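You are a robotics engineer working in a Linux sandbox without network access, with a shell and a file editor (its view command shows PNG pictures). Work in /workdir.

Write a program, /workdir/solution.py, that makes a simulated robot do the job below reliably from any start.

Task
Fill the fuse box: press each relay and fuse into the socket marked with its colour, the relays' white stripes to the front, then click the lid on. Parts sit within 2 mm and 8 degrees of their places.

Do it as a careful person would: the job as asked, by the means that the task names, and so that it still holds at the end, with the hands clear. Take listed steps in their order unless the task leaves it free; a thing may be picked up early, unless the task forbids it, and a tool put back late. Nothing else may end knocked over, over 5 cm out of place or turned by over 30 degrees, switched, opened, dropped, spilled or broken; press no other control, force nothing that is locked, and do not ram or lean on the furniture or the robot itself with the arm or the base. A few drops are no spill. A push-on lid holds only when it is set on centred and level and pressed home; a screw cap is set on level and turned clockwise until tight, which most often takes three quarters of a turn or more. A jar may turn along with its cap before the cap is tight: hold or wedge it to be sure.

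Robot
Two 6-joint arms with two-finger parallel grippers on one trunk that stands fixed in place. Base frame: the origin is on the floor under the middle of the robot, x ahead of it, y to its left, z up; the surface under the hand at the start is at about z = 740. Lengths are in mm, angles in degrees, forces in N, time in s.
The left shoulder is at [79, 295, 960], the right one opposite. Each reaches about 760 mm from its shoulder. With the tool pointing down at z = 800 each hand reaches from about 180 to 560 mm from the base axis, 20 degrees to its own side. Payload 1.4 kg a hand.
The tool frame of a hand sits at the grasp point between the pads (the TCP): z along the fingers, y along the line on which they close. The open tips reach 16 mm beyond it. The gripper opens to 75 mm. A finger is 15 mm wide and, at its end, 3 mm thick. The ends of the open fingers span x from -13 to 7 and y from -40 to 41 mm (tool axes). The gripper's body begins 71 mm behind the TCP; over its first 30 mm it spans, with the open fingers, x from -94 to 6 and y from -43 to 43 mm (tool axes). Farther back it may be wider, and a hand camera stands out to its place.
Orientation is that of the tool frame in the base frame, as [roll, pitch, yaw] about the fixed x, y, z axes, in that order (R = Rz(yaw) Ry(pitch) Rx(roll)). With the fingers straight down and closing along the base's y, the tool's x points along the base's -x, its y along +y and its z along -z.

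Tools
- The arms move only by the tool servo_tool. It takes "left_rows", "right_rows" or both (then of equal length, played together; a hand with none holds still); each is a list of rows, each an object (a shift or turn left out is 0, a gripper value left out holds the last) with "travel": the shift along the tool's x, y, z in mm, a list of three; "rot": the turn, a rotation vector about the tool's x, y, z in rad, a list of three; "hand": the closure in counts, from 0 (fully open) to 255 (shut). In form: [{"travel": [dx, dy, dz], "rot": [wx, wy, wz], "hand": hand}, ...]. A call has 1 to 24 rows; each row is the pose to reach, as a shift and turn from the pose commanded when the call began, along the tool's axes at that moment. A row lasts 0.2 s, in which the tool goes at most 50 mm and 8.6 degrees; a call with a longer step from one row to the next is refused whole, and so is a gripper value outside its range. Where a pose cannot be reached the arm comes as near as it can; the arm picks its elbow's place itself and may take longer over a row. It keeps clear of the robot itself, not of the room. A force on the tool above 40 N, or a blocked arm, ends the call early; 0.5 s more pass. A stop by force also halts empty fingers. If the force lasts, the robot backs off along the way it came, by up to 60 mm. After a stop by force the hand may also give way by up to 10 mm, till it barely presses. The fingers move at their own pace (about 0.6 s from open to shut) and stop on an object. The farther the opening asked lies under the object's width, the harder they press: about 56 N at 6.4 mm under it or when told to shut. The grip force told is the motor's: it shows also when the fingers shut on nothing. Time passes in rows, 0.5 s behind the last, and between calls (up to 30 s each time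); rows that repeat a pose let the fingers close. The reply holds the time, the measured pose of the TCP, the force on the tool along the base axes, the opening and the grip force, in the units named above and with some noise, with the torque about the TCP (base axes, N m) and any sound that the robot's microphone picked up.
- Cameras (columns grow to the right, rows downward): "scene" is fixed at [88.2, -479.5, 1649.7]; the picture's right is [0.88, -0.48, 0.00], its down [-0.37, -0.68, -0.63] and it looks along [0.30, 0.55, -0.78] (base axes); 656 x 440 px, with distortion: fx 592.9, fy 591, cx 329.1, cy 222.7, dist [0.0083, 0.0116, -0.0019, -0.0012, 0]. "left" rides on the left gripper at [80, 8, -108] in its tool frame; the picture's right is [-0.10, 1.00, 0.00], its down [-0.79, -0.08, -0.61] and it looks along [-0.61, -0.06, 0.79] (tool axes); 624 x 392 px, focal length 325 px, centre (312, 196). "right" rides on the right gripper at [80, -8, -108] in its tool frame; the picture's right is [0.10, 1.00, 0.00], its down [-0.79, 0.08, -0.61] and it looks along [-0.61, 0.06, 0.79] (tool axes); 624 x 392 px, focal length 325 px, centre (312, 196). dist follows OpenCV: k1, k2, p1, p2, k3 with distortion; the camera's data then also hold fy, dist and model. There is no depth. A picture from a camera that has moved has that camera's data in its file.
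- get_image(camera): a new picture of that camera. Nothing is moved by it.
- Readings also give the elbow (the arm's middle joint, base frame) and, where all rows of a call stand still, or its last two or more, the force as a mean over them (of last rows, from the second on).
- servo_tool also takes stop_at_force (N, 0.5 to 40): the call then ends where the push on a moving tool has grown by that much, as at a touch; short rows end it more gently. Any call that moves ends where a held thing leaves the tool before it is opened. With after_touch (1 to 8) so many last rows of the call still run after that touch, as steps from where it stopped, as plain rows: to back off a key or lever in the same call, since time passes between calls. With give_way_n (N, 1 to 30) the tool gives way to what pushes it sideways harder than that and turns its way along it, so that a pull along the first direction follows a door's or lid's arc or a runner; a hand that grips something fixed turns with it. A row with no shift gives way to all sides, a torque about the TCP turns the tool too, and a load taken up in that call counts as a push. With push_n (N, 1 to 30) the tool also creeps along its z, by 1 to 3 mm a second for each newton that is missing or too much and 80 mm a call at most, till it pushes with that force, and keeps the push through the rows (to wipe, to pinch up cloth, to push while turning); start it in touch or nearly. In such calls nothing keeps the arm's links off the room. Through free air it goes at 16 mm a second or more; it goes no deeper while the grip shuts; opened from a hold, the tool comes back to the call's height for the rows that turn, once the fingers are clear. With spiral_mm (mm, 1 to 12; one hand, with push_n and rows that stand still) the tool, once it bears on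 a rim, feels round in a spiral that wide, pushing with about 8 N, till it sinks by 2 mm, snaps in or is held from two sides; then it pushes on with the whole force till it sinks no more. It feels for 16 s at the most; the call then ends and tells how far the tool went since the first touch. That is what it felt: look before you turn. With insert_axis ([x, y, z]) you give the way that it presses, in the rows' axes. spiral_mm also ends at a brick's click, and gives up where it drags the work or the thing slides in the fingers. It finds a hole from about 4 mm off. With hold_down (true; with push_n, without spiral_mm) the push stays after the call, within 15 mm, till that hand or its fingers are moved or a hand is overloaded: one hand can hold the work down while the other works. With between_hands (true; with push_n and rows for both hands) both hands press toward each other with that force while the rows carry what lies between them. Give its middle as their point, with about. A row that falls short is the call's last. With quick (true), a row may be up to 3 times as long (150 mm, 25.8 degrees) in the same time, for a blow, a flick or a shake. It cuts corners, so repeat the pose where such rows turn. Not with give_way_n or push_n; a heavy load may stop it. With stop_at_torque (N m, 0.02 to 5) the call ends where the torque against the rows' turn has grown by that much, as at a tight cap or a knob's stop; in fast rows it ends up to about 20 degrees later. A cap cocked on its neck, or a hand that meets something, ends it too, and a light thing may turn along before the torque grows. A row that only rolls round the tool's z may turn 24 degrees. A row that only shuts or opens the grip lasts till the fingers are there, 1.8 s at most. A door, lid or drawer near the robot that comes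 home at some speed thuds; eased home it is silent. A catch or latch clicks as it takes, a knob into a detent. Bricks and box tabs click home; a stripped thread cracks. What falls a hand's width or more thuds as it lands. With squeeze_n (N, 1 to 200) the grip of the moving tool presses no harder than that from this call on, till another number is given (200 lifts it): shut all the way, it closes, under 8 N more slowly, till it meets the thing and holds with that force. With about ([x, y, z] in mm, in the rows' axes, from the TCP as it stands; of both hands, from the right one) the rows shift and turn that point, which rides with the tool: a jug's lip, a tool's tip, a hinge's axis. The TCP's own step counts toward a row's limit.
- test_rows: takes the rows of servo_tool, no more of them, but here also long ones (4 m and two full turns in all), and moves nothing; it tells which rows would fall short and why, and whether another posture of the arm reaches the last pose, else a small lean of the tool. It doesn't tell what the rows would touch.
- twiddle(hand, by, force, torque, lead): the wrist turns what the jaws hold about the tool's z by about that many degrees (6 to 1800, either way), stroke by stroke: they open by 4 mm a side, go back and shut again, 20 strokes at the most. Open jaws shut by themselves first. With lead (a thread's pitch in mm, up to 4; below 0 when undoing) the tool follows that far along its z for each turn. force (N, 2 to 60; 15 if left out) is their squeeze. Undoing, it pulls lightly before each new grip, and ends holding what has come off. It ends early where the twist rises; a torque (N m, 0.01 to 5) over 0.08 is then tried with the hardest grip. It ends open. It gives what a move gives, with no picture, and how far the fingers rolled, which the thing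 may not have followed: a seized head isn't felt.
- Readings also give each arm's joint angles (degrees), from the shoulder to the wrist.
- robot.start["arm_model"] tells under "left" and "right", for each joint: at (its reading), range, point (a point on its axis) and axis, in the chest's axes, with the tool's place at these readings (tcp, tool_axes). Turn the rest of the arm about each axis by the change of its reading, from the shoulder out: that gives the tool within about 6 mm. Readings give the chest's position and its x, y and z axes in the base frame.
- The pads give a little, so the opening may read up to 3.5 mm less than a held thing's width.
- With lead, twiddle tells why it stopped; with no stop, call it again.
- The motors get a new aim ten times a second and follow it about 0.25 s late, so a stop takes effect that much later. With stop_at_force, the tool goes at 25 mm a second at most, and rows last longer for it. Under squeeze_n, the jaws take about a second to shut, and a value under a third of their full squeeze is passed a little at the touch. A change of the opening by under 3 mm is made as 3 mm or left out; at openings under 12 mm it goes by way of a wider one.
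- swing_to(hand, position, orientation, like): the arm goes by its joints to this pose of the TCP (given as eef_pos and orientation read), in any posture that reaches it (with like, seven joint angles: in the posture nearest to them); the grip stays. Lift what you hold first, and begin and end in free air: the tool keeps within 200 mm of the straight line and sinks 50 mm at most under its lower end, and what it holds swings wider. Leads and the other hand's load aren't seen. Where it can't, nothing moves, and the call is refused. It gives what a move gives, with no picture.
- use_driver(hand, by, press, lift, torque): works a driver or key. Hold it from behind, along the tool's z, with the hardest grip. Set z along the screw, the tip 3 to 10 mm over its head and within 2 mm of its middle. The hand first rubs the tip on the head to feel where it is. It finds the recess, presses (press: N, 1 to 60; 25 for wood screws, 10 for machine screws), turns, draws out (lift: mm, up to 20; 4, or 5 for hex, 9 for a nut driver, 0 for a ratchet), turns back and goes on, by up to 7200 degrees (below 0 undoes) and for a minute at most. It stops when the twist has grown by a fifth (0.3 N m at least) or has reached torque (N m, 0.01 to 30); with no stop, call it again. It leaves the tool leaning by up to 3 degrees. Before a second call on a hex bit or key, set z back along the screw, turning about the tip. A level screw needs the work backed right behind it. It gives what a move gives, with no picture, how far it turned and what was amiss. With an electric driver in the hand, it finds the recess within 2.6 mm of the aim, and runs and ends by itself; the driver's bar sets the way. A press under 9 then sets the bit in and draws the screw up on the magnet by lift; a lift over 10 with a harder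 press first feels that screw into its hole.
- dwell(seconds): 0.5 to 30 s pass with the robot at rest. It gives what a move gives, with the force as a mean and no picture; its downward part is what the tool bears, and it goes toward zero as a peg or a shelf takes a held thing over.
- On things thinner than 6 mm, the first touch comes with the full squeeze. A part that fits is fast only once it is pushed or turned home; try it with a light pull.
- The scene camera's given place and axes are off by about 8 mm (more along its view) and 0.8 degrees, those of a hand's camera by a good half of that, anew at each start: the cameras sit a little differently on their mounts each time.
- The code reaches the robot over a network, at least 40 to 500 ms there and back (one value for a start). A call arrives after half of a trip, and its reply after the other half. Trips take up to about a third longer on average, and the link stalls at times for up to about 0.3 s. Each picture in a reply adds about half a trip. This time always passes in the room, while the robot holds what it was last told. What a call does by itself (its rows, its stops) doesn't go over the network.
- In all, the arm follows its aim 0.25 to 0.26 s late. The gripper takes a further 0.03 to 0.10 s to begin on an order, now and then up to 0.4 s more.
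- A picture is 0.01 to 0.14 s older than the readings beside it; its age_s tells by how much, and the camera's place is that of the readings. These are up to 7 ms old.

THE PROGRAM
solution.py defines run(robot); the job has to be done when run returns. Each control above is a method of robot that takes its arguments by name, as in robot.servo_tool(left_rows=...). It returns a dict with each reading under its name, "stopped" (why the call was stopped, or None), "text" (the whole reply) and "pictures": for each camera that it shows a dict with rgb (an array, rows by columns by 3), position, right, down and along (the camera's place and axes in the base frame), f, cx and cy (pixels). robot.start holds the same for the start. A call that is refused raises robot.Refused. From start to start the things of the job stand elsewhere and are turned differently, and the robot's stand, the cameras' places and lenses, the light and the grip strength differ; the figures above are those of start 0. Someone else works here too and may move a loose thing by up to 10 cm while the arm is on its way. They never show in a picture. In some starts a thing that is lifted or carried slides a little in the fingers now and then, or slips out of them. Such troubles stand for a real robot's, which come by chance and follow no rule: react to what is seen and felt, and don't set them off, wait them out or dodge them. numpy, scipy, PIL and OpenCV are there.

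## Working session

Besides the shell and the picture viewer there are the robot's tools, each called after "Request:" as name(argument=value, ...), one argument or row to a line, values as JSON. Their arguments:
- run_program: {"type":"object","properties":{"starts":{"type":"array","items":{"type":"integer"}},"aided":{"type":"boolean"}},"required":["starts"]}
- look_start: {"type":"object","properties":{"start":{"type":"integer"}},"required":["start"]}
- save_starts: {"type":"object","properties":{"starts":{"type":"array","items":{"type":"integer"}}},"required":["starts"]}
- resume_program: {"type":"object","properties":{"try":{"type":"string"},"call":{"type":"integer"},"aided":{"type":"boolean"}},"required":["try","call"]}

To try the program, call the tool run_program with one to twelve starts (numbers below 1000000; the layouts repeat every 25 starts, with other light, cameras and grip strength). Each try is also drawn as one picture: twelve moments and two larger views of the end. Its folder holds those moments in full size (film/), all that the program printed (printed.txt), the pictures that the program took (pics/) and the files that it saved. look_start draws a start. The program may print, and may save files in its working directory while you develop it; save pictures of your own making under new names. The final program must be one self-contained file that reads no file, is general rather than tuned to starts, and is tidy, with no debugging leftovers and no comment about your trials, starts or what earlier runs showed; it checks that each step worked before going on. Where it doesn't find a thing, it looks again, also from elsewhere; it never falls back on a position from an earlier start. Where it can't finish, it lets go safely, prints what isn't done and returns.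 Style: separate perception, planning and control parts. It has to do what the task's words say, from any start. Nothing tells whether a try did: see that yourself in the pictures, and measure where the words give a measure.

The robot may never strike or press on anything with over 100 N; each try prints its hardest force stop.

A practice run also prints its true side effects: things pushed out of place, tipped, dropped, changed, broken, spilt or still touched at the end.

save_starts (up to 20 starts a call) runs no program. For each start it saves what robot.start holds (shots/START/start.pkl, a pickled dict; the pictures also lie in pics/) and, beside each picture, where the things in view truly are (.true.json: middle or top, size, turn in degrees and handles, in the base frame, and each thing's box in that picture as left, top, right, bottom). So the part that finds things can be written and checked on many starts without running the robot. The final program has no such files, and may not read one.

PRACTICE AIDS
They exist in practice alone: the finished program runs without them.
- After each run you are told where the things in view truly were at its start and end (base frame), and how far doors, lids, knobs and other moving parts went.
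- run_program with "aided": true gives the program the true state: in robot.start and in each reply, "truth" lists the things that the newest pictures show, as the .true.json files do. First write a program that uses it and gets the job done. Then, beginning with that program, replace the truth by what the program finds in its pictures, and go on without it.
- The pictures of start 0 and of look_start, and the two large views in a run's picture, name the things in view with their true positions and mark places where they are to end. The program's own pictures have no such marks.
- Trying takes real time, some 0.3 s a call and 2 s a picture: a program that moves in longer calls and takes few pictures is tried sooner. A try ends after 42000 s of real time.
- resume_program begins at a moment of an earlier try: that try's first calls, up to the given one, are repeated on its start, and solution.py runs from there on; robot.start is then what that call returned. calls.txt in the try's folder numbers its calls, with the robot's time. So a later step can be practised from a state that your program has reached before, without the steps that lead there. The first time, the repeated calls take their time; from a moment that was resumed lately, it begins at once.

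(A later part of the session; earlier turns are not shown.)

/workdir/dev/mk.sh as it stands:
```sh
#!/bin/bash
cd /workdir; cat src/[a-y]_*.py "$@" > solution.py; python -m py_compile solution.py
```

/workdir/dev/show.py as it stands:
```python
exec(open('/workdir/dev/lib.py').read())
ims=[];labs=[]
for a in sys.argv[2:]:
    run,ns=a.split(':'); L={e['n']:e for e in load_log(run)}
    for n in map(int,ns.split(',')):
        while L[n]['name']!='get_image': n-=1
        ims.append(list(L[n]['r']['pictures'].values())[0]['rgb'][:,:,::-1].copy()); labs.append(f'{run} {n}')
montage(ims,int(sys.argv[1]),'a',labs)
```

Request:
run_program(
  starts=[110,111,112,113,115,116,117,118],
  aided=true,
)

```text
start 110: the program ran to its end; ended at 1217 s after 626 calls; force stops 0; side effects: none; picture: runs/040_start110/film.png
truly, at the start (base frame, mm): grey relay middle [319.0, 270.0, 767.0], turned -61.0 degrees; black relay middle [348.0, 219.0, 767.0], turned -61.0 degrees; purple relay middle [356.0, 324.0, 767.0], turned -61.0 degrees; black relay middle [384.0, 273.0, 767.0], turned -61.0 degrees; grey relay middle [291.0, 321.0, 767.0], turned -61.0 degrees; orange fuse middle [369.0, -134.0, 765.0], turned -85.0 degrees; yellow fuse middle [311.0, -139.0, 765.0], turned -85.0 degrees; blue fuse middle [381.0, -272.0, 765.0], turned -85.0 degrees; green fuse middle [319.0, -231.0, 765.0], turned -85.0 degrees; red fuse middle [377.0, -226.0, 765.0], turned -85.0 degrees; yellow fuse middle [315.0, -185.0, 765.0], turned -85.0 degrees; orange fuse middle [373.0, -180.0, 765.0], turned -85.0 degrees; green fuse middle [323.0, -277.0, 765.0], turned -85.0 degrees; fuse box lid middle [630.0, 350.0, 773.0], turned -75.0 degrees; fuse holder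 middle [346.0, -205.0, 750.0], turned -85.0 degrees; relay holder middle [345.0, 284.0, 750.0], turned -61.0 degrees
truly, at the end (base frame, mm): grey relay middle [552.0, -80.0, 784.0], turned -90.0 degrees; black relay middle [552.0, -30.0, 784.0], turned -90.0 degrees; purple relay middle [552.0, 20.0, 784.0], turned -90.0 degrees; black relay middle [552.0, 70.0, 784.0], turned -90.0 degrees; grey relay middle [552.0, 120.0, 783.0], turned -90.0 degrees; orange fuse middle [498.0, -56.0, 781.0], turned -90.0 degrees; yellow fuse middle [498.0, -26.0, 781.0], turned -90.0 degrees; blue fuse middle [498.0, 66.0, 781.0], turned -90.0 degrees; green fuse middle [498.0, -87.0, 781.0], turned -90.0 degrees; red fuse middle [498.0, 5.0, 781.0], turned -90.0 degrees; yellow fuse middle [498.0, 96.0, 781.0], turned -90.0 degrees; orange fuse middle [498.0, 127.0, 781.0], turned -90.0 degrees; green fuse middle [498.0, 35.0, 781.0], turned -90.0 degrees; fuse box lid middle [520.0, 20.0, 801.0], turned -90.0 degrees; relay holder middle [345.0, 284.0, 750.0], turned -61.0 degrees; fuse holder middle [346.0, -206.0, 750.0], turned -85.0 degrees
Setback: the grey relay slipped out of the fingers.
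Setback: the black relay slipped out of the fingers.
All relays and fuses are in and the lid is on.

start 111: the program ran to its end; ended at 1004 s after 512 calls; force stops 1, the hardest at 54 N; side effects: none; picture: runs/040_start111/film.png
truly, at the start (base frame, mm): grey relay middle [369.0, 274.0, 767.0], turned -83.0 degrees; black relay middle [376.0, 216.0, 767.0], turned -83.0 degrees; purple relay middle [423.0, 310.0, 767.0], turned -83.0 degrees; black relay middle [430.0, 252.0, 767.0], turned -83.0 degrees; grey relay middle [362.0, 332.0, 767.0], turned -83.0 degrees; orange fuse middle [510.0, -203.0, 765.0], turned -117.0 degrees; yellow fuse middle [459.0, -176.0, 765.0], turned -117.0 degrees; blue fuse middle [448.0, -326.0, 765.0], turned -117.0 degrees; green fuse middle [417.0, -258.0, 765.0], turned -117.0 degrees; red fuse middle [469.0, -285.0, 765.0], turned -117.0 degrees; yellow fuse middle [438.0, -217.0, 765.0], turned -117.0 degrees; orange fuse middle [490.0, -244.0, 765.0], turned -117.0 degrees; green fuse middle [396.0, -299.0, 765.0], turned -117.0 degrees; fuse box lid middle [565.0, 335.0, 773.0], turned -85.0 degrees; relay holder middle [397.0, 278.0, 750.0], turned -83.0 degrees; fuse holder middle [453.0, -251.0, 750.0], turned -117.0 degrees
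truly, at the end (base frame, mm): grey relay middle [552.0, -80.0, 784.0], turned -89.0 degrees; black relay middle [552.0, 70.0, 784.0], turned -90.0 degrees; purple relay middle [552.0, 20.0, 784.0], turned -90.0 degrees; black relay middle [552.0, -30.0, 784.0], turned -90.0 degrees; grey relay middle [552.0, 120.0, 784.0], turned -90.0 degrees; orange fuse middle [498.0, 127.0, 781.0], turned -90.0 degrees; yellow fuse middle [498.0, 96.0, 781.0], turned -90.0 degrees; blue fuse middle [498.0, 66.0, 781.0], turned -90.0 degrees; green fuse middle [498.0, 35.0, 781.0], turned -90.0 degrees; red fuse middle [498.0, 5.0, 781.0], turned -90.0 degrees; yellow fuse middle [498.0, -26.0, 781.0], turned -90.0 degrees; orange fuse middle [498.0, -56.0, 781.0], turned -90.0 degrees; green fuse middle [498.0, -87.0, 781.0], turned -90.0 degrees; fuse box lid middle [520.0, 20.0, 801.0], turned -90.0 degrees; relay holder middle [398.0, 278.0, 750.0], turned -83.0 degrees; fuse holder middle [453.0, -251.0, 750.0], turned -117.0 degrees
Setback: the grey relay slipped out of the fingers.
Setback: the grey relay doesn't go into relay place 3 of the fuse box.
Setback: the grey relay slipped out of the fingers.
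All relays and fuses are in and the lid is on.

start 112: the program ran to its end; ended at 1404 s after 645 calls; force stops 0; side effects: none; picture: runs/040_start112/film.png
truly, at the start (base frame, mm): grey relay middle [384.0, 282.0, 767.0], turned -65.0 degrees; black relay middle [408.0, 229.0, 767.0], turned -65.0 degrees; purple relay middle [424.0, 333.0, 767.0], turned -65.0 degrees; black relay middle [448.0, 280.0, 767.0], turned -65.0 degrees; grey relay middle [359.0, 334.0, 767.0], turned -65.0 degrees; orange fuse middle [399.0, -138.0, 765.0], turned -55.0 degrees; yellow fuse middle [352.0, -172.0, 765.0], turned -55.0 degrees; blue fuse middle [479.0, -251.0, 765.0], turned -55.0 degrees; green fuse middle [405.0, -247.0, 765.0], turned -55.0 degrees; red fuse middle [453.0, -213.0, 765.0], turned -55.0 degrees; yellow fuse middle [379.0, -210.0, 765.0], turned -55.0 degrees; orange fuse middle [426.0, -176.0, 765.0], turned -55.0 degrees; green fuse middle [432.0, -284.0, 765.0], turned -55.0 degrees; fuse box lid middle [611.0, 367.0, 773.0], turned -101.0 degrees; fuse holder middle [416.0, -211.0, 750.0], turned -55.0 degrees; relay holder middle [410.0, 294.0, 750.0], turned -65.0 degrees
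truly, at the end (base frame, mm): grey relay middle [631.0, -34.0, 754.0], turned -31.0 degrees; black relay middle [552.0, -30.0, 784.0], turned -90.0 degrees; purple relay middle [552.0, 20.0, 783.0], turned -90.0 degrees; black relay middle [552.0, 70.0, 784.0], turned -89.0 degrees; grey relay middle [552.0, -80.0, 784.0], turned -90.0 degrees; orange fuse middle [498.0, 127.0, 781.0], turned -90.0 degrees; yellow fuse middle [498.0, 96.0, 781.0], turned -90.0 degrees; blue fuse middle [498.0, 66.0, 781.0], turned -90.0 degrees; green fuse middle [498.0, 35.0, 781.0], turned -90.0 degrees; green fuse middle [498.0, -87.0, 781.0], turned -90.0 degrees; fuse box lid middle [611.0, 367.0, 773.0], turned -101.0 degrees; relay holder middle [410.0, 294.0, 750.0], turned -65.0 degrees; fuse holder middle [415.0, -211.0, 750.0], turned -55.0 degrees; scrap tray middle [405.0, -770.0, 754.0], turned -90.0 degrees
Setback: the grey relay slipped out of the fingers.
Setback: the grey relay has moved.
Setback: the grey relay has moved.
Setback: the grey relay is out of reach.
Setback: the black relay slipped out of the fingers.
Setback: the grey relay wasn't found.
Setback: the grey relay wasn't found.
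Not done: relay place 1 of the fuse box isn't filled; the lid isn't on.

start 113: the program ran to its end; ended at 684 s after 387 calls; force stops 0; side effects: none; picture: runs/040_start113/film.png
truly, at the start (base frame, mm): grey relay middle [444.0, 302.0, 767.0], turned -97.0 degrees; black relay middle [436.0, 244.0, 767.0], turned -97.0 degrees; purple relay middle [505.0, 323.0, 767.0], turned -97.0 degrees; black relay middle [498.0, 266.0, 767.0], turned -97.0 degrees; grey relay middle [451.0, 360.0, 767.0], turned -97.0 degrees; orange fuse middle [396.0, -174.0, 765.0], turned -64.0 degrees; yellow fuse middle [344.0, -199.0, 765.0], turned -64.0 degrees; blue fuse middle [456.0, -299.0, 765.0], turned -64.0 degrees; green fuse middle [384.0, -282.0, 765.0], turned -64.0 degrees; red fuse middle [436.0, -257.0, 765.0], turned -64.0 degrees; yellow fuse middle [364.0, -241.0, 765.0], turned -64.0 degrees; orange fuse middle [416.0, -216.0, 765.0], turned -64.0 degrees; fuse box lid middle [627.0, 311.0, 773.0], turned -96.0 degrees; relay holder middle [473.0, 298.0, 750.0], turned -97.0 degrees; fuse holder middle [400.0, -249.0, 750.0], turned -64.0 degrees; scrap tray middle [405.0, -770.0, 754.0], turned -90.0 degrees
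truly, at the end (base frame, mm): grey relay middle [552.0, 120.0, 783.0], turned -90.0 degrees; black relay middle [552.0, -30.0, 784.0], turned -90.0 degrees; purple relay middle [552.0, 20.0, 784.0], turned -91.0 degrees; black relay middle [552.0, 70.0, 783.0], turned -91.0 degrees; grey relay middle [552.0, -80.0, 784.0], turned -89.0 degrees; orange fuse middle [498.0, 127.0, 781.0], turned -90.0 degrees; yellow fuse middle [498.0, -26.0, 781.0], turned -90.0 degrees; blue fuse middle [498.0, 66.0, 781.0], turned -90.0 degrees; green fuse middle [498.0, 35.0, 781.0], turned -90.0 degrees; red fuse middle [498.0, 5.0, 781.0], turned -90.0 degrees; yellow fuse middle [498.0, 96.0, 781.0], turned -90.0 degrees; orange fuse middle [498.0, -56.0, 781.0], turned -90.0 degrees; green fuse middle [498.0, -87.0, 781.0], turned -90.0 degrees; fuse box lid middle [520.0, 20.0, 801.0], turned -90.0 degrees; relay holder middle [473.0, 298.0, 750.0], turned -97.0 degrees; fuse holder middle [400.0, -249.0, 750.0], turned -64.0 degrees
Setback: the black relay slipped out of the fingers.
Setback: the grey relay slipped out of the fingers.
All relays and fuses are in and the lid is on.

start 115: the program ran to its end; ended at 1930 s after 678 calls; force stops 0; side effects: none; picture: runs/040_start115/film.png
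truly, at the start (base frame, mm): grey relay middle [426.0, 272.0, 767.0], turned -95.0 degrees; black relay middle [420.0, 214.0, 767.0], turned -95.0 degrees; purple relay middle [486.0, 295.0, 767.0], turned -95.0 degrees; black relay middle [481.0, 237.0, 767.0], turned -95.0 degrees; grey relay middle [431.0, 330.0, 767.0], turned -95.0 degrees; orange fuse middle [508.0, -192.0, 765.0], turned -99.0 degrees; yellow fuse middle [450.0, -183.0, 765.0], turned -99.0 degrees; blue fuse middle [486.0, -329.0, 765.0], turned -99.0 degrees; green fuse middle [436.0, -274.0, 765.0], turned -99.0 degrees; red fuse middle [493.0, -283.0, 765.0], turned -99.0 degrees; yellow fuse middle [443.0, -229.0, 765.0], turned -99.0 degrees; orange fuse middle [500.0, -238.0, 765.0], turned -99.0 degrees; fuse box lid middle [610.0, 303.0, 773.0], turned -93.0 degrees; relay holder middle [454.0, 269.0, 750.0], turned -95.0 degrees; fuse holder middle [468.0, -256.0, 750.0], turned -99.0 degrees; scrap tray middle [405.0, -770.0, 754.0], turned -90.0 degrees
truly, at the end (base frame, mm): grey relay middle [552.0, -80.0, 784.0], turned -90.0 degrees; black relay middle [552.0, -30.0, 784.0], turned -90.0 degrees; purple relay middle [522.0, -149.0, 754.0], turned -174.0 degrees; black relay middle [552.0, 70.0, 784.0], turned -90.0 degrees; grey relay middle [552.0, 120.0, 783.0], turned -90.0 degrees; orange fuse middle [498.0, 127.0, 781.0], turned -90.0 degrees; yellow fuse middle [498.0, 96.0, 781.0], turned -90.0 degrees; blue fuse middle [498.0, 66.0, 781.0], turned -90.0 degrees; green fuse middle [498.0, 35.0, 781.0], turned -90.0 degrees; red fuse middle [498.0, 5.0, 781.0], turned -90.0 degrees; yellow fuse middle [498.0, -26.0, 781.0], turned -90.0 degrees; orange fuse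 middle [498.0, -56.0, 781.0], turned -90.0 degrees; green fuse middle [498.0, -87.0, 781.0], turned -90.0 degrees; fuse box lid middle [612.0, 304.0, 773.0], turned -93.0 degrees; relay holder middle [454.0, 269.0, 750.0], turned -96.0 degrees; fuse holder middle [468.0, -256.0, 750.0], turned -99.0 degrees
Setback: the grey relay slipped out of the fingers.
Setback: the grey relay has moved.
Setback: the grey relay wasn't found.
Setback: the purple relay slipped out of the fingers.
Setback: the purple relay isn't where it was.
Setback: the purple relay isn't where it was.
Setback: the purple relay isn't where it was.
Setback: the purple relay isn't where it was.
Setback: the purple relay isn't where it was.
Setback: the purple relay isn't where it was.
Setback: the purple relay has moved.
Setback: the purple relay isn't where it was.
Setback: the purple relay isn't where it was.
Setback: the purple relay isn't where it was.
Setback: the purple relay isn't where it was.
Setback: the purple relay isn't where it was.
Setback: the purple relay isn't where it was.
Setback: the purple relay isn't where it was.
Setback: the purple relay isn't where it was.
Setback: the purple relay isn't where it was.
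Setback: the purple relay isn't where it was.
Setback: the purple relay isn't where it was.
Not done: relay place 3 of the fuse box isn't filled; the lid isn't on.

start 116: the program ran to its end; ended at 924 s after 454 calls; force stops 2, the hardest at 41 N; side effects: none; picture: runs/040_start116/film.png
truly, at the start (base frame, mm): grey relay middle [388.0, 271.0, 767.0], turned -112.0 degrees; black relay middle [366.0, 217.0, 767.0], turned -112.0 degrees; purple relay middle [452.0, 276.0, 767.0], turned -112.0 degrees; black relay middle [431.0, 222.0, 767.0], turned -112.0 degrees; grey relay middle [410.0, 325.0, 767.0], turned -112.0 degrees; orange fuse middle [602.0, -167.0, 765.0], turned -72.0 degrees; yellow fuse middle [546.0, -185.0, 765.0], turned -72.0 degrees; blue fuse middle [643.0, -299.0, 765.0], turned -72.0 degrees; green fuse middle [574.0, -273.0, 765.0], turned -72.0 degrees; red fuse middle [629.0, -255.0, 765.0], turned -72.0 degrees; yellow fuse middle [560.0, -229.0, 765.0], turned -72.0 degrees; orange fuse middle [615.0, -211.0, 765.0], turned -72.0 degrees; green fuse middle [588.0, -316.0, 765.0], turned -72.0 degrees; fuse box lid middle [617.0, 359.0, 773.0], turned 71.0 degrees; relay holder middle [415.0, 260.0, 750.0], turned -112.0 degrees; scrap tray middle [405.0, -770.0, 754.0], turned -90.0 degrees
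truly, at the end (base frame, mm): grey relay middle [552.0, -80.0, 784.0], turned -89.0 degrees; black relay middle [552.0, 70.0, 783.0], turned -90.0 degrees; purple relay middle [552.0, 20.0, 783.0], turned -91.0 degrees; black relay middle [552.0, -30.0, 784.0], turned -90.0 degrees; grey relay middle [552.0, 120.0, 783.0], turned -91.0 degrees; orange fuse middle [498.0, 127.0, 781.0], turned -90.0 degrees; yellow fuse middle [498.0, 96.0, 781.0], turned -90.0 degrees; blue fuse middle [498.0, 66.0, 781.0], turned -90.0 degrees; green fuse middle [498.0, 35.0, 781.0], turned -90.0 degrees; red fuse middle [498.0, 5.0, 781.0], turned -90.0 degrees; yellow fuse middle [498.0, -26.0, 781.0], turned -90.0 degrees; orange fuse middle [498.0, -56.0, 781.0], turned -90.0 degrees; green fuse middle [498.0, -87.0, 781.0], turned -90.0 degrees; fuse box lid middle [520.0, 20.0, 801.0], turned 90.0 degrees; relay holder middle [415.0, 259.0, 750.0], turned -113.0 degrees; fuse holder middle [594.0, -240.0, 750.0], turned -73.0 degrees
Setback: the grey relay slipped out of the fingers.
Setback: the black relay slipped out of the fingers.
All relays and fuses are in and the lid is on.

start 117: the program ran to its end; ended at 402 s after 191 calls; force stops 0; side effects: none; picture: runs/040_start117/film.png
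truly, at the start (base frame, mm): grey relay middle [381.0, 293.0, 767.0], turned -97.0 degrees; black relay middle [374.0, 235.0, 767.0], turned -97.0 degrees; purple relay middle [442.0, 315.0, 767.0], turned -97.0 degrees; black relay middle [435.0, 257.0, 767.0], turned -97.0 degrees; grey relay middle [388.0, 350.0, 767.0], turned -97.0 degrees; orange fuse middle [572.0, -192.0, 765.0], turned -68.0 degrees; yellow fuse middle [518.0, -213.0, 765.0], turned -68.0 degrees; blue fuse middle [623.0, -320.0, 765.0], turned -68.0 degrees; green fuse middle [552.0, -299.0, 765.0], turned -68.0 degrees; red fuse middle [606.0, -277.0, 765.0], turned -68.0 degrees; yellow fuse middle [535.0, -256.0, 765.0], turned -68.0 degrees; orange fuse middle [589.0, -234.0, 765.0], turned -68.0 degrees; green fuse middle [569.0, -341.0, 765.0], turned -68.0 degrees; fuse box lid middle [596.0, 305.0, 773.0], turned -89.0 degrees; relay holder middle [410.0, 289.0, 750.0], turned -97.0 degrees; scrap tray middle [405.0, -770.0, 754.0], turned -90.0 degrees
truly, at the end (base frame, mm): grey relay middle [355.0, 140.0, 754.0], turned 120.0 degrees; black relay middle [552.0, -30.0, 784.0], turned -91.0 degrees; purple relay middle [445.0, 315.0, 767.0], turned -94.0 degrees; black relay middle [438.0, 256.0, 767.0], turned -96.0 degrees; grey relay middle [414.0, 287.0, 779.0], turned -56.0 degrees; orange fuse middle [572.0, -192.0, 765.0], turned -68.0 degrees; yellow fuse middle [518.0, -213.0, 765.0], turned -68.0 degrees; blue fuse middle [623.0, -320.0, 765.0], turned -68.0 degrees; green fuse middle [569.0, -341.0, 765.0], turned -68.0 degrees; fuse box lid middle [596.0, 305.0, 773.0], turned -89.0 degrees; relay holder middle [410.0, 289.0, 750.0], turned -97.0 degrees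; fuse holder middle [571.0, -266.0, 750.0], turned -68.0 degrees; scrap tray middle [405.0, -770.0, 754.0], turned -90.0 degrees
Setback: the grey relay slipped out of the fingers.
Setback: the grey relay wasn't found.
Setback: the grey relay slipped out of the fingers.
Setback: the relay holder isn't where it was.
Setback: the relay holder isn't where it was.
Setback: the relay holder isn't where it was.
Setback: the relay holder isn't where it was.
Setback: the relay holder isn't where it was.
Setback: the relay holder isn't where it was.
Setback: the relay holder isn't where it was.
Setback: the relay holder isn't where it was.
Setback: the relay holder isn't where it was.
Setback: the relay holder isn't where it was.
Setback: the relay holder isn't where it was.
Setback: the relay holder isn't where it was.
Not done: relay place 1 of the fuse box isn't filled; relay place 2 of the fuse box isn't filled; relay place 3 of the fuse box isn't filled; relay place 5 of the fuse box isn't filled; fuse place 1 of the fuse box isn't filled; fuse place 2 of the fuse box isn't filled; fuse place 3 of the fuse box isn't filled; fuse place 4 of the fuse box isn't filled; fuse place 5 of the fuse box isn't filled; fuse place 6 of the fuse box isn't filled; fuse place 7 of the fuse box isn't filled; fuse place 8 of the fuse box isn't filled; the lid isn't on.

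start 118: the program ran to its end; ended at 1592 s after 633 calls; force stops 0; side effects: none; picture: runs/040_start118/film.png
truly, at the start (base frame, mm): grey relay middle [383.0, 254.0, 767.0], turned -54.0 degrees; black relay middle [417.0, 207.0, 767.0], turned -54.0 degrees; purple relay middle [413.0, 311.0, 767.0], turned -54.0 degrees; black relay middle [447.0, 265.0, 767.0], turned -54.0 degrees; grey relay middle [349.0, 301.0, 767.0], turned -54.0 degrees; orange fuse middle [548.0, -263.0, 765.0], turned -127.0 degrees; yellow fuse middle [502.0, -228.0, 765.0], turned -127.0 degrees; blue fuse middle [464.0, -373.0, 765.0], turned -127.0 degrees; green fuse middle [446.0, -301.0, 765.0], turned -127.0 degrees; red fuse middle [492.0, -336.0, 765.0], turned -127.0 degrees; yellow fuse middle [474.0, -265.0, 765.0], turned -127.0 degrees; orange fuse middle [520.0, -300.0, 765.0], turned -127.0 degrees; green fuse middle [418.0, -338.0, 765.0], turned -127.0 degrees; fuse box lid middle [605.0, 350.0, 773.0], turned -90.0 degrees; relay holder middle [407.0, 271.0, 750.0], turned -54.0 degrees; fuse holder middle [483.0, -301.0, 750.0], turned -127.0 degrees
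truly, at the end (base frame, mm): grey relay middle [552.0, -80.0, 784.0], turned -90.0 degrees; black relay middle [552.0, -30.0, 784.0], turned -90.0 degrees; purple relay middle [552.0, 20.0, 783.0], turned -90.0 degrees; black relay middle [552.0, 70.0, 784.0], turned -90.0 degrees; grey relay middle [552.0, 120.0, 785.0], turned -90.0 degrees; orange fuse middle [498.0, 127.0, 781.0], turned -90.0 degrees; yellow fuse middle [498.0, 96.0, 781.0], turned -90.0 degrees; blue fuse middle [498.0, 66.0, 781.0], turned -90.0 degrees; green fuse middle [498.0, 35.0, 781.0], turned -90.0 degrees; red fuse middle [498.0, 5.0, 781.0], turned -90.0 degrees; yellow fuse middle [498.0, -26.0, 781.0], turned -90.0 degrees; orange fuse middle [352.0, -2.0, 744.0], turned 164.0 degrees; green fuse middle [498.0, -87.0, 781.0], turned -90.0 degrees; fuse box lid middle [605.0, 350.0, 773.0], turned -90.0 degrees; relay holder middle [407.0, 271.0, 750.0], turned -54.0 degrees; fuse holder middle [483.0, -300.0, 750.0], turned -128.0 degrees
Setback: the orange fuse slipped out of the fingers.
Setback: the orange fuse slipped out of the fingers.
Setback: the orange fuse has moved.
Setback: the orange fuse has moved.
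Setback: the orange fuse has moved.
Not done: fuse place 7 of the fuse box isn't filled; the lid isn't on.
```

```bash
cd /workdir; dev/mk.sh; for r in 115 117 118; do echo "== $r"; grep "DROP\|STRAY\|REGRASP\|DRAG\|PRINT\|took None\|NONE\|IN SEAT" runs/040_start$r/trace.txt | sed 's/array//g; s/  */ /g; s/Setback: //; s/, 0\. , 0\. ,/,/' | cut -c1-175 > /tmp/d$r; done; grep -n "" /tmp/d115 | sed -n '1,26p' | cut -d: -f2-; echo; head -14 /tmp/d117; echo; head -30 /tmp/d118
```

```text
== 115
== 117
== 118
[19 50s] DROP grey relay row 7 [520.7 84.59 860.07]
[20 51s] PRINT the grey relay slipped out of the fingers.
[52 139s] STRAY grey relay (([479.01, 174.52, 746.96, -30.79]), 'pins', ([-0., -0., -1.])) []
[52 139s] REGRASP ('left', 28.0, 'yaw -31 lean 22', 'leeway 17.1', '->', 'relay place 1 of the fuse box', '36.0')
[56 155s] PRINT the grey relay has moved.
[136 382s] PRINT the grey relay wasn't found.
[201 518s] DROP purple relay row 6 [533.34 86.14 860.32]
[202 520s] PRINT the purple relay slipped out of the fingers.
[208 531s] STRAY purple relay (([517.75, 192.23, 738.25, -73.66]), 'pins', ([ 0.96, 0.28, -0. ])) [([517.0, 189.0, 761.0], -78.0, 167)]
[208 531s] REGRASP None
[208 531s] DRAG left yaw -45 lean 16 [-60.62 -35. 0. ]
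[212 550s] see purple relay left NONE
[212 550s] PRINT the purple relay isn't where it was.
[216 558s] STRAY purple relay (([512.97, 193.13, 735.7 , -72.26]), 'pins', ([ 0.95, 0.3 , -0. ])) [([517.0, 189.0, 761.0], -78.0, 167)]
[216 558s] REGRASP None
[216 558s] DRAG left yaw -60 lean 16 [-60.62 -35. 0. ]
[218 574s] see purple relay left NONE
[218 574s] PRINT the purple relay isn't where it was.
[222 582s] STRAY purple relay (([512.52, 193.93, 736.09, -71.55]), 'pins', ([ 0.95, 0.32, -0. ])) [([517.0, 189.0, 761.0], -78.0, 167)]
[222 582s] REGRASP None
[222 582s] DRAG left yaw -60 lean 16 [-60.62 -35. 0. ]
[224 598s] see purple relay left NONE
[224 598s] PRINT the purple relay isn't where it was.
[228 607s] STRAY purple relay (([512.56, 194.57, 738.66, -76.64]), 'pins', ([ 0.97, 0.23, -0. ])) [([517.0, 189.0, 761.0], -78.0, 167)]
[228 607s] REGRASP ('left', 28.0, 'yaw 13 lean 37', 'leeway 5.0', '->', (([ 341.26, -156.5 , 754. ]), ([ 0.87, -0.5 , -0. ]), 'yaw -30 lean 37'), '-12.0')
[230 631s] see purple relay left NONE

[23 49s] DROP grey relay row 4 [442.5 217.87 860.92]
[24 51s] PRINT the grey relay slipped out of the fingers.
[96 230s] PRINT the grey relay wasn't found.
[105 250s] DROP grey relay row 4 [452.51 157.59 861.87]
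[106 251s] PRINT the grey relay slipped out of the fingers.
[146 320s] see relay holder left NONE
[146 320s] PRINT the relay holder isn't where it was.
[150 327s] see relay holder left NONE
[150 327s] PRINT the relay holder isn't where it was.
[154 334s] see relay holder left NONE
[154 334s] PRINT the relay holder isn't where it was.
[158 341s] see relay holder left NONE
[158 341s] PRINT the relay holder isn't where it was.
[162 348s] see relay holder left NONE

[153 294s] DROP orange fuse row 0 [493.11 118.57 823.05]
[154 295s] PRINT the orange fuse slipped out of the fingers.
[160 306s] STRAY orange fuse (([499.16, 86.91, 777.68, 0.17]), 'pins', ([-0., 1., -0.])) [([502.0, 103.0, 780.0], -92.0, 90)]
[160 306s] REGRASP ('left', 30.0, 'yaw 90 lean -7', 'leeway 16.5', '->', (([370. , -11. , 744.5]), ([-0., -1., -0.]), 'yaw -90 lean -7'), '3.8')
[178 370s] STRAY orange fuse (([358.3 , -2.01, 745.46, 179.16]), 'pins', ([-0.01, -1. , -0. ])) [([366.0, 0.0, 744.0], 91.0, 90)]
[178 370s] REGRASP ('left', 30.0, 'yaw -91 lean 45', 'leeway 6.6', '->', 'fuse place 3 of the fuse box', '16.0')
[350 728s] DROP orange fuse row 0 [493.93 -50.74 825.78]
[351 729s] PRINT the orange fuse slipped out of the fingers.
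[357 739s] STRAY orange fuse (([504.03, -45.43, 780.78, 99.33]), 'pins', ([-0.99, -0.16, -0. ])) [([501.0, -53.0, 780.0], 92.0, 90)]
[357 739s] REGRASP None
[357 739s] DRAG right yaw -15 lean 24 [-67.61 18.12 0. ]
[370 771s] STRAY orange fuse (([441.1 , -25.91, 743.28, 72.14]), 'pins', ([-0.95, 0.31, -0. ])) [([432.0, -34.0, 744.0], 164.0, 90)]
[370 771s] REGRASP None
[370 771s] DRAG right yaw 15 lean 16 [-67.61 18.12 0. ]
[383 808s] STRAY orange fuse (([388.95, -18.07, 744.36, 73.24]), 'pins', ([-0.96, 0.29, -0. ])) [([381.0, -19.0, 744.0], 164.0, 90)]
[383 808s] REGRASP None
[383 808s] DRAG left yaw -75 lean 16 [-60.62 35. 0. ]
[399 863s] STRAY orange fuse (([331.25, -2.11, 739.32, 72.84]), 'pins', ([-0.96, 0.29, -0. ])) [([325.0, 4.0, 744.0], 164.0, 90)]
[399 863s] REGRASP None
[399 863s] DRAG left yaw -75 lean 16 [70. 0. 0.]
[447 973s] STRAY orange fuse (([398.48, -3.29, 744.11, 71.25]), 'pins', ([-0.95, 0.32, -0. ])) [([394.0, 3.0, 744.0], 163.0, 90)]
[447 973s] REGRASP None
[447 973s] DRAG left yaw -75 lean 16 [-70. 0. 0.]
[461 1018s] STRAY orange fuse (([337.51, -2.91, 745.84, 71.11]), 'pins', ([-0.95, 0.32, -0. ])) [([333.0, -5.0, 744.0], 163.0, 90)]
[461 1018s] REGRASP None
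[461 1018s] DRAG left yaw -75 lean 16 [70. 0. 0.]
[476 1067s] STRAY orange fuse (([402.17, -3.57, 744.25, 70.88]), 'pins', ([-0.94, 0.33, -0. ])) [([397.0, -6.0, 744.0], 162.0, 90)]
[476 1067s] REGRASP None
[476 1067s] DRAG left yaw -75 lean 16 [-70. 0. 0.]
[491 1116s] STRAY orange fuse (([339.37, -13.64, 745.17, 71.54]), 'pins', ([-0.95, 0.32, -0. ])) [([335.0, -16.0, 744.0], 163.0, 90)]
```

```bash
cd /workdir; tail -n +27 /tmp/d115 | grep -v "NONE\|isn't where" | cut -c1-150 | sed -n '1,4p;14,24p'; grep -n "see purple\|see grey" runs/040_start115/trace.txt | cut -c1-130 | sed -n '1,3p'; sed -i 's/^montage(ims,/ims=[cv2.resize(i,None,fx=float(os.environ.get("SC",1)),fy=float(os.environ.get("SC",1)),interpolation=cv2.INTER_AREA) for i in ims]\nmontage(ims,/' dev/show.py; N=$(grep "NONE" /tmp/d115 | tail -1 | sed 's/^\[\([0-9]*\) .*/\1/'); SC=0.7 python dev/show.py 3 040_start115:52,56,208,212,$((N-2)),$N 040_start117:26,108,146
```

```text
[234 638s] STRAY purple relay (([512.93, 192.78, 735.77, -72.4 ]), 'pins', ([ 0.95, 0.3 , -0. ])) [([517.0, 189.0, 761.0], -78.0, 167)]
[234 638s] REGRASP None
[234 638s] DRAG left yaw -60 lean 16 [-60.62 -35. 0. ]
[240 663s] STRAY purple relay (([513.17, 193.69, 735.7 , -71.61]), 'pins', ([ 0.95, 0.32, -0. ])) [([517.0, 189.0, 761.0], -78.0, 167)]
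[574 1488s] STRAY purple relay (([ 343.02, -117.88, 739.15, 63.54]), 'pins', ([-0., 0., 1.])) [([343.0, -111.0, 759.0], 151.0, 180)]
[574 1488s] REGRASP None
[574 1488s] DRAG right yaw -30 lean 8 [ 0. 70. 0.]
[589 1538s] STRAY purple relay (([ 322.98, -115.89, 771.64, -0. , -0. , -90.97]), 'pins', ([-0., -0., -1.])) [([327.0, -111.0, 803.0], 177.0, 171)]
[589 1538s] REGRASP ('left', 28.0, 'yaw -91 lean 30', 'leeway 29.5', '->', 'relay place 3 of the fuse box', '36.0')
[599 1574s] STRAY purple relay (([ 323.62, -115.1 , 771.67, -0. , -0. , -92.59]), 'pins', ([-0., -0., -1.])) [([327.0, -111.0, 803.0], 175.0, 171)]
[599 1574s] REGRASP ('left', 28.0, 'yaw -93 lean 30', 'leeway 29.5', '->', 'relay place 3 of the fuse box', '36.0')
[609 1612s] STRAY purple relay (([ 354.74, -119.23, 737.27, -0. , -0. , -91.83]), 'pins', ([ 1. , -0.03, -0. ])) [([328.0, -110.0, 803.0], 175.0, 171)
[609 1612s] REGRASP ('left', 28.0, 'yaw -2 lean 45', 'leeway 11.1', '->', (([ 350., -110., 752.]), ([-0., -0., -1.]), 'yaw 180 lean -45'), '-20.0')
[619 1658s] STRAY purple relay (([ 353.63, -118.57, 736.77, -0. , -0. , -91.09]), 'pins', ([ 1. , -0.02, -0. ])) [([327.0, -109.0, 804.0], 175.0, 171)
[619 1658s] REGRASP ('left', 28.0, 'yaw -1 lean 45', 'leeway 11.1', '->', (([ 350., -110., 752.]), ([-0., -0., -1.]), 'yaw 180 lean -45'), '-24.0')
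36:[54 152s]   see grey relay left [469.77 170.15 748.55   0.     0.   -34.39] sup 0.66 73 sag [-0.91  3.69]
37:[56 155s]   see grey relay left [471.06 139.85 752.46   0.     0.   -30.23] sup 0.93 114 sag [-8.03  1.66]
117:[210 547s]   see purple relay left [510.75 190.9  740.87   0.     0.   -76.25] sup 0.55 61 sag [0.75 2.85]
```

View /workdir/view/a.png

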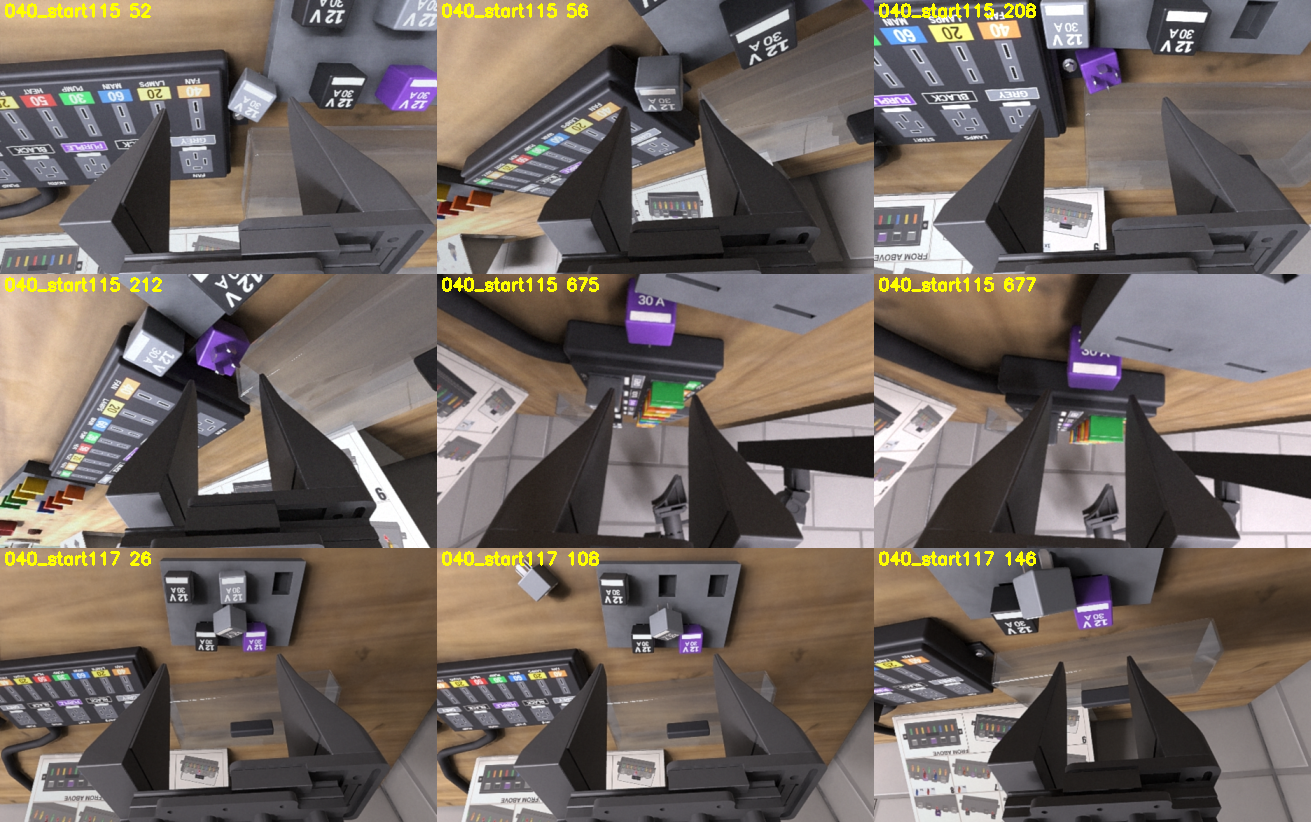

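```bash
cd /workdir && ls && wc -l src/*.py solution.py && cat dev/mk.sh
```

```text
__pycache__
dev
keep
pics
runs
shots
solution.py
src
start0
view
    86 src/a_geometry.py
   186 src/b_shapes.py
   274 src/c_vision.py
    50 src/d_camera.py
    88 src/e_colours.py
   255 src/f_things.py
   160 src/g_strays.py
   172 src/k_plan.py
   141 src/l_regrasp.py
   193 src/m_arm.py
   435 src/p_skills.py
    28 src/y_run.py
  2068 solution.py
  4136 total
#!/bin/bash
cd /workdir; cat src/[a-y]_*.py "$@" > solution.py; python -m py_compile solution.py
```

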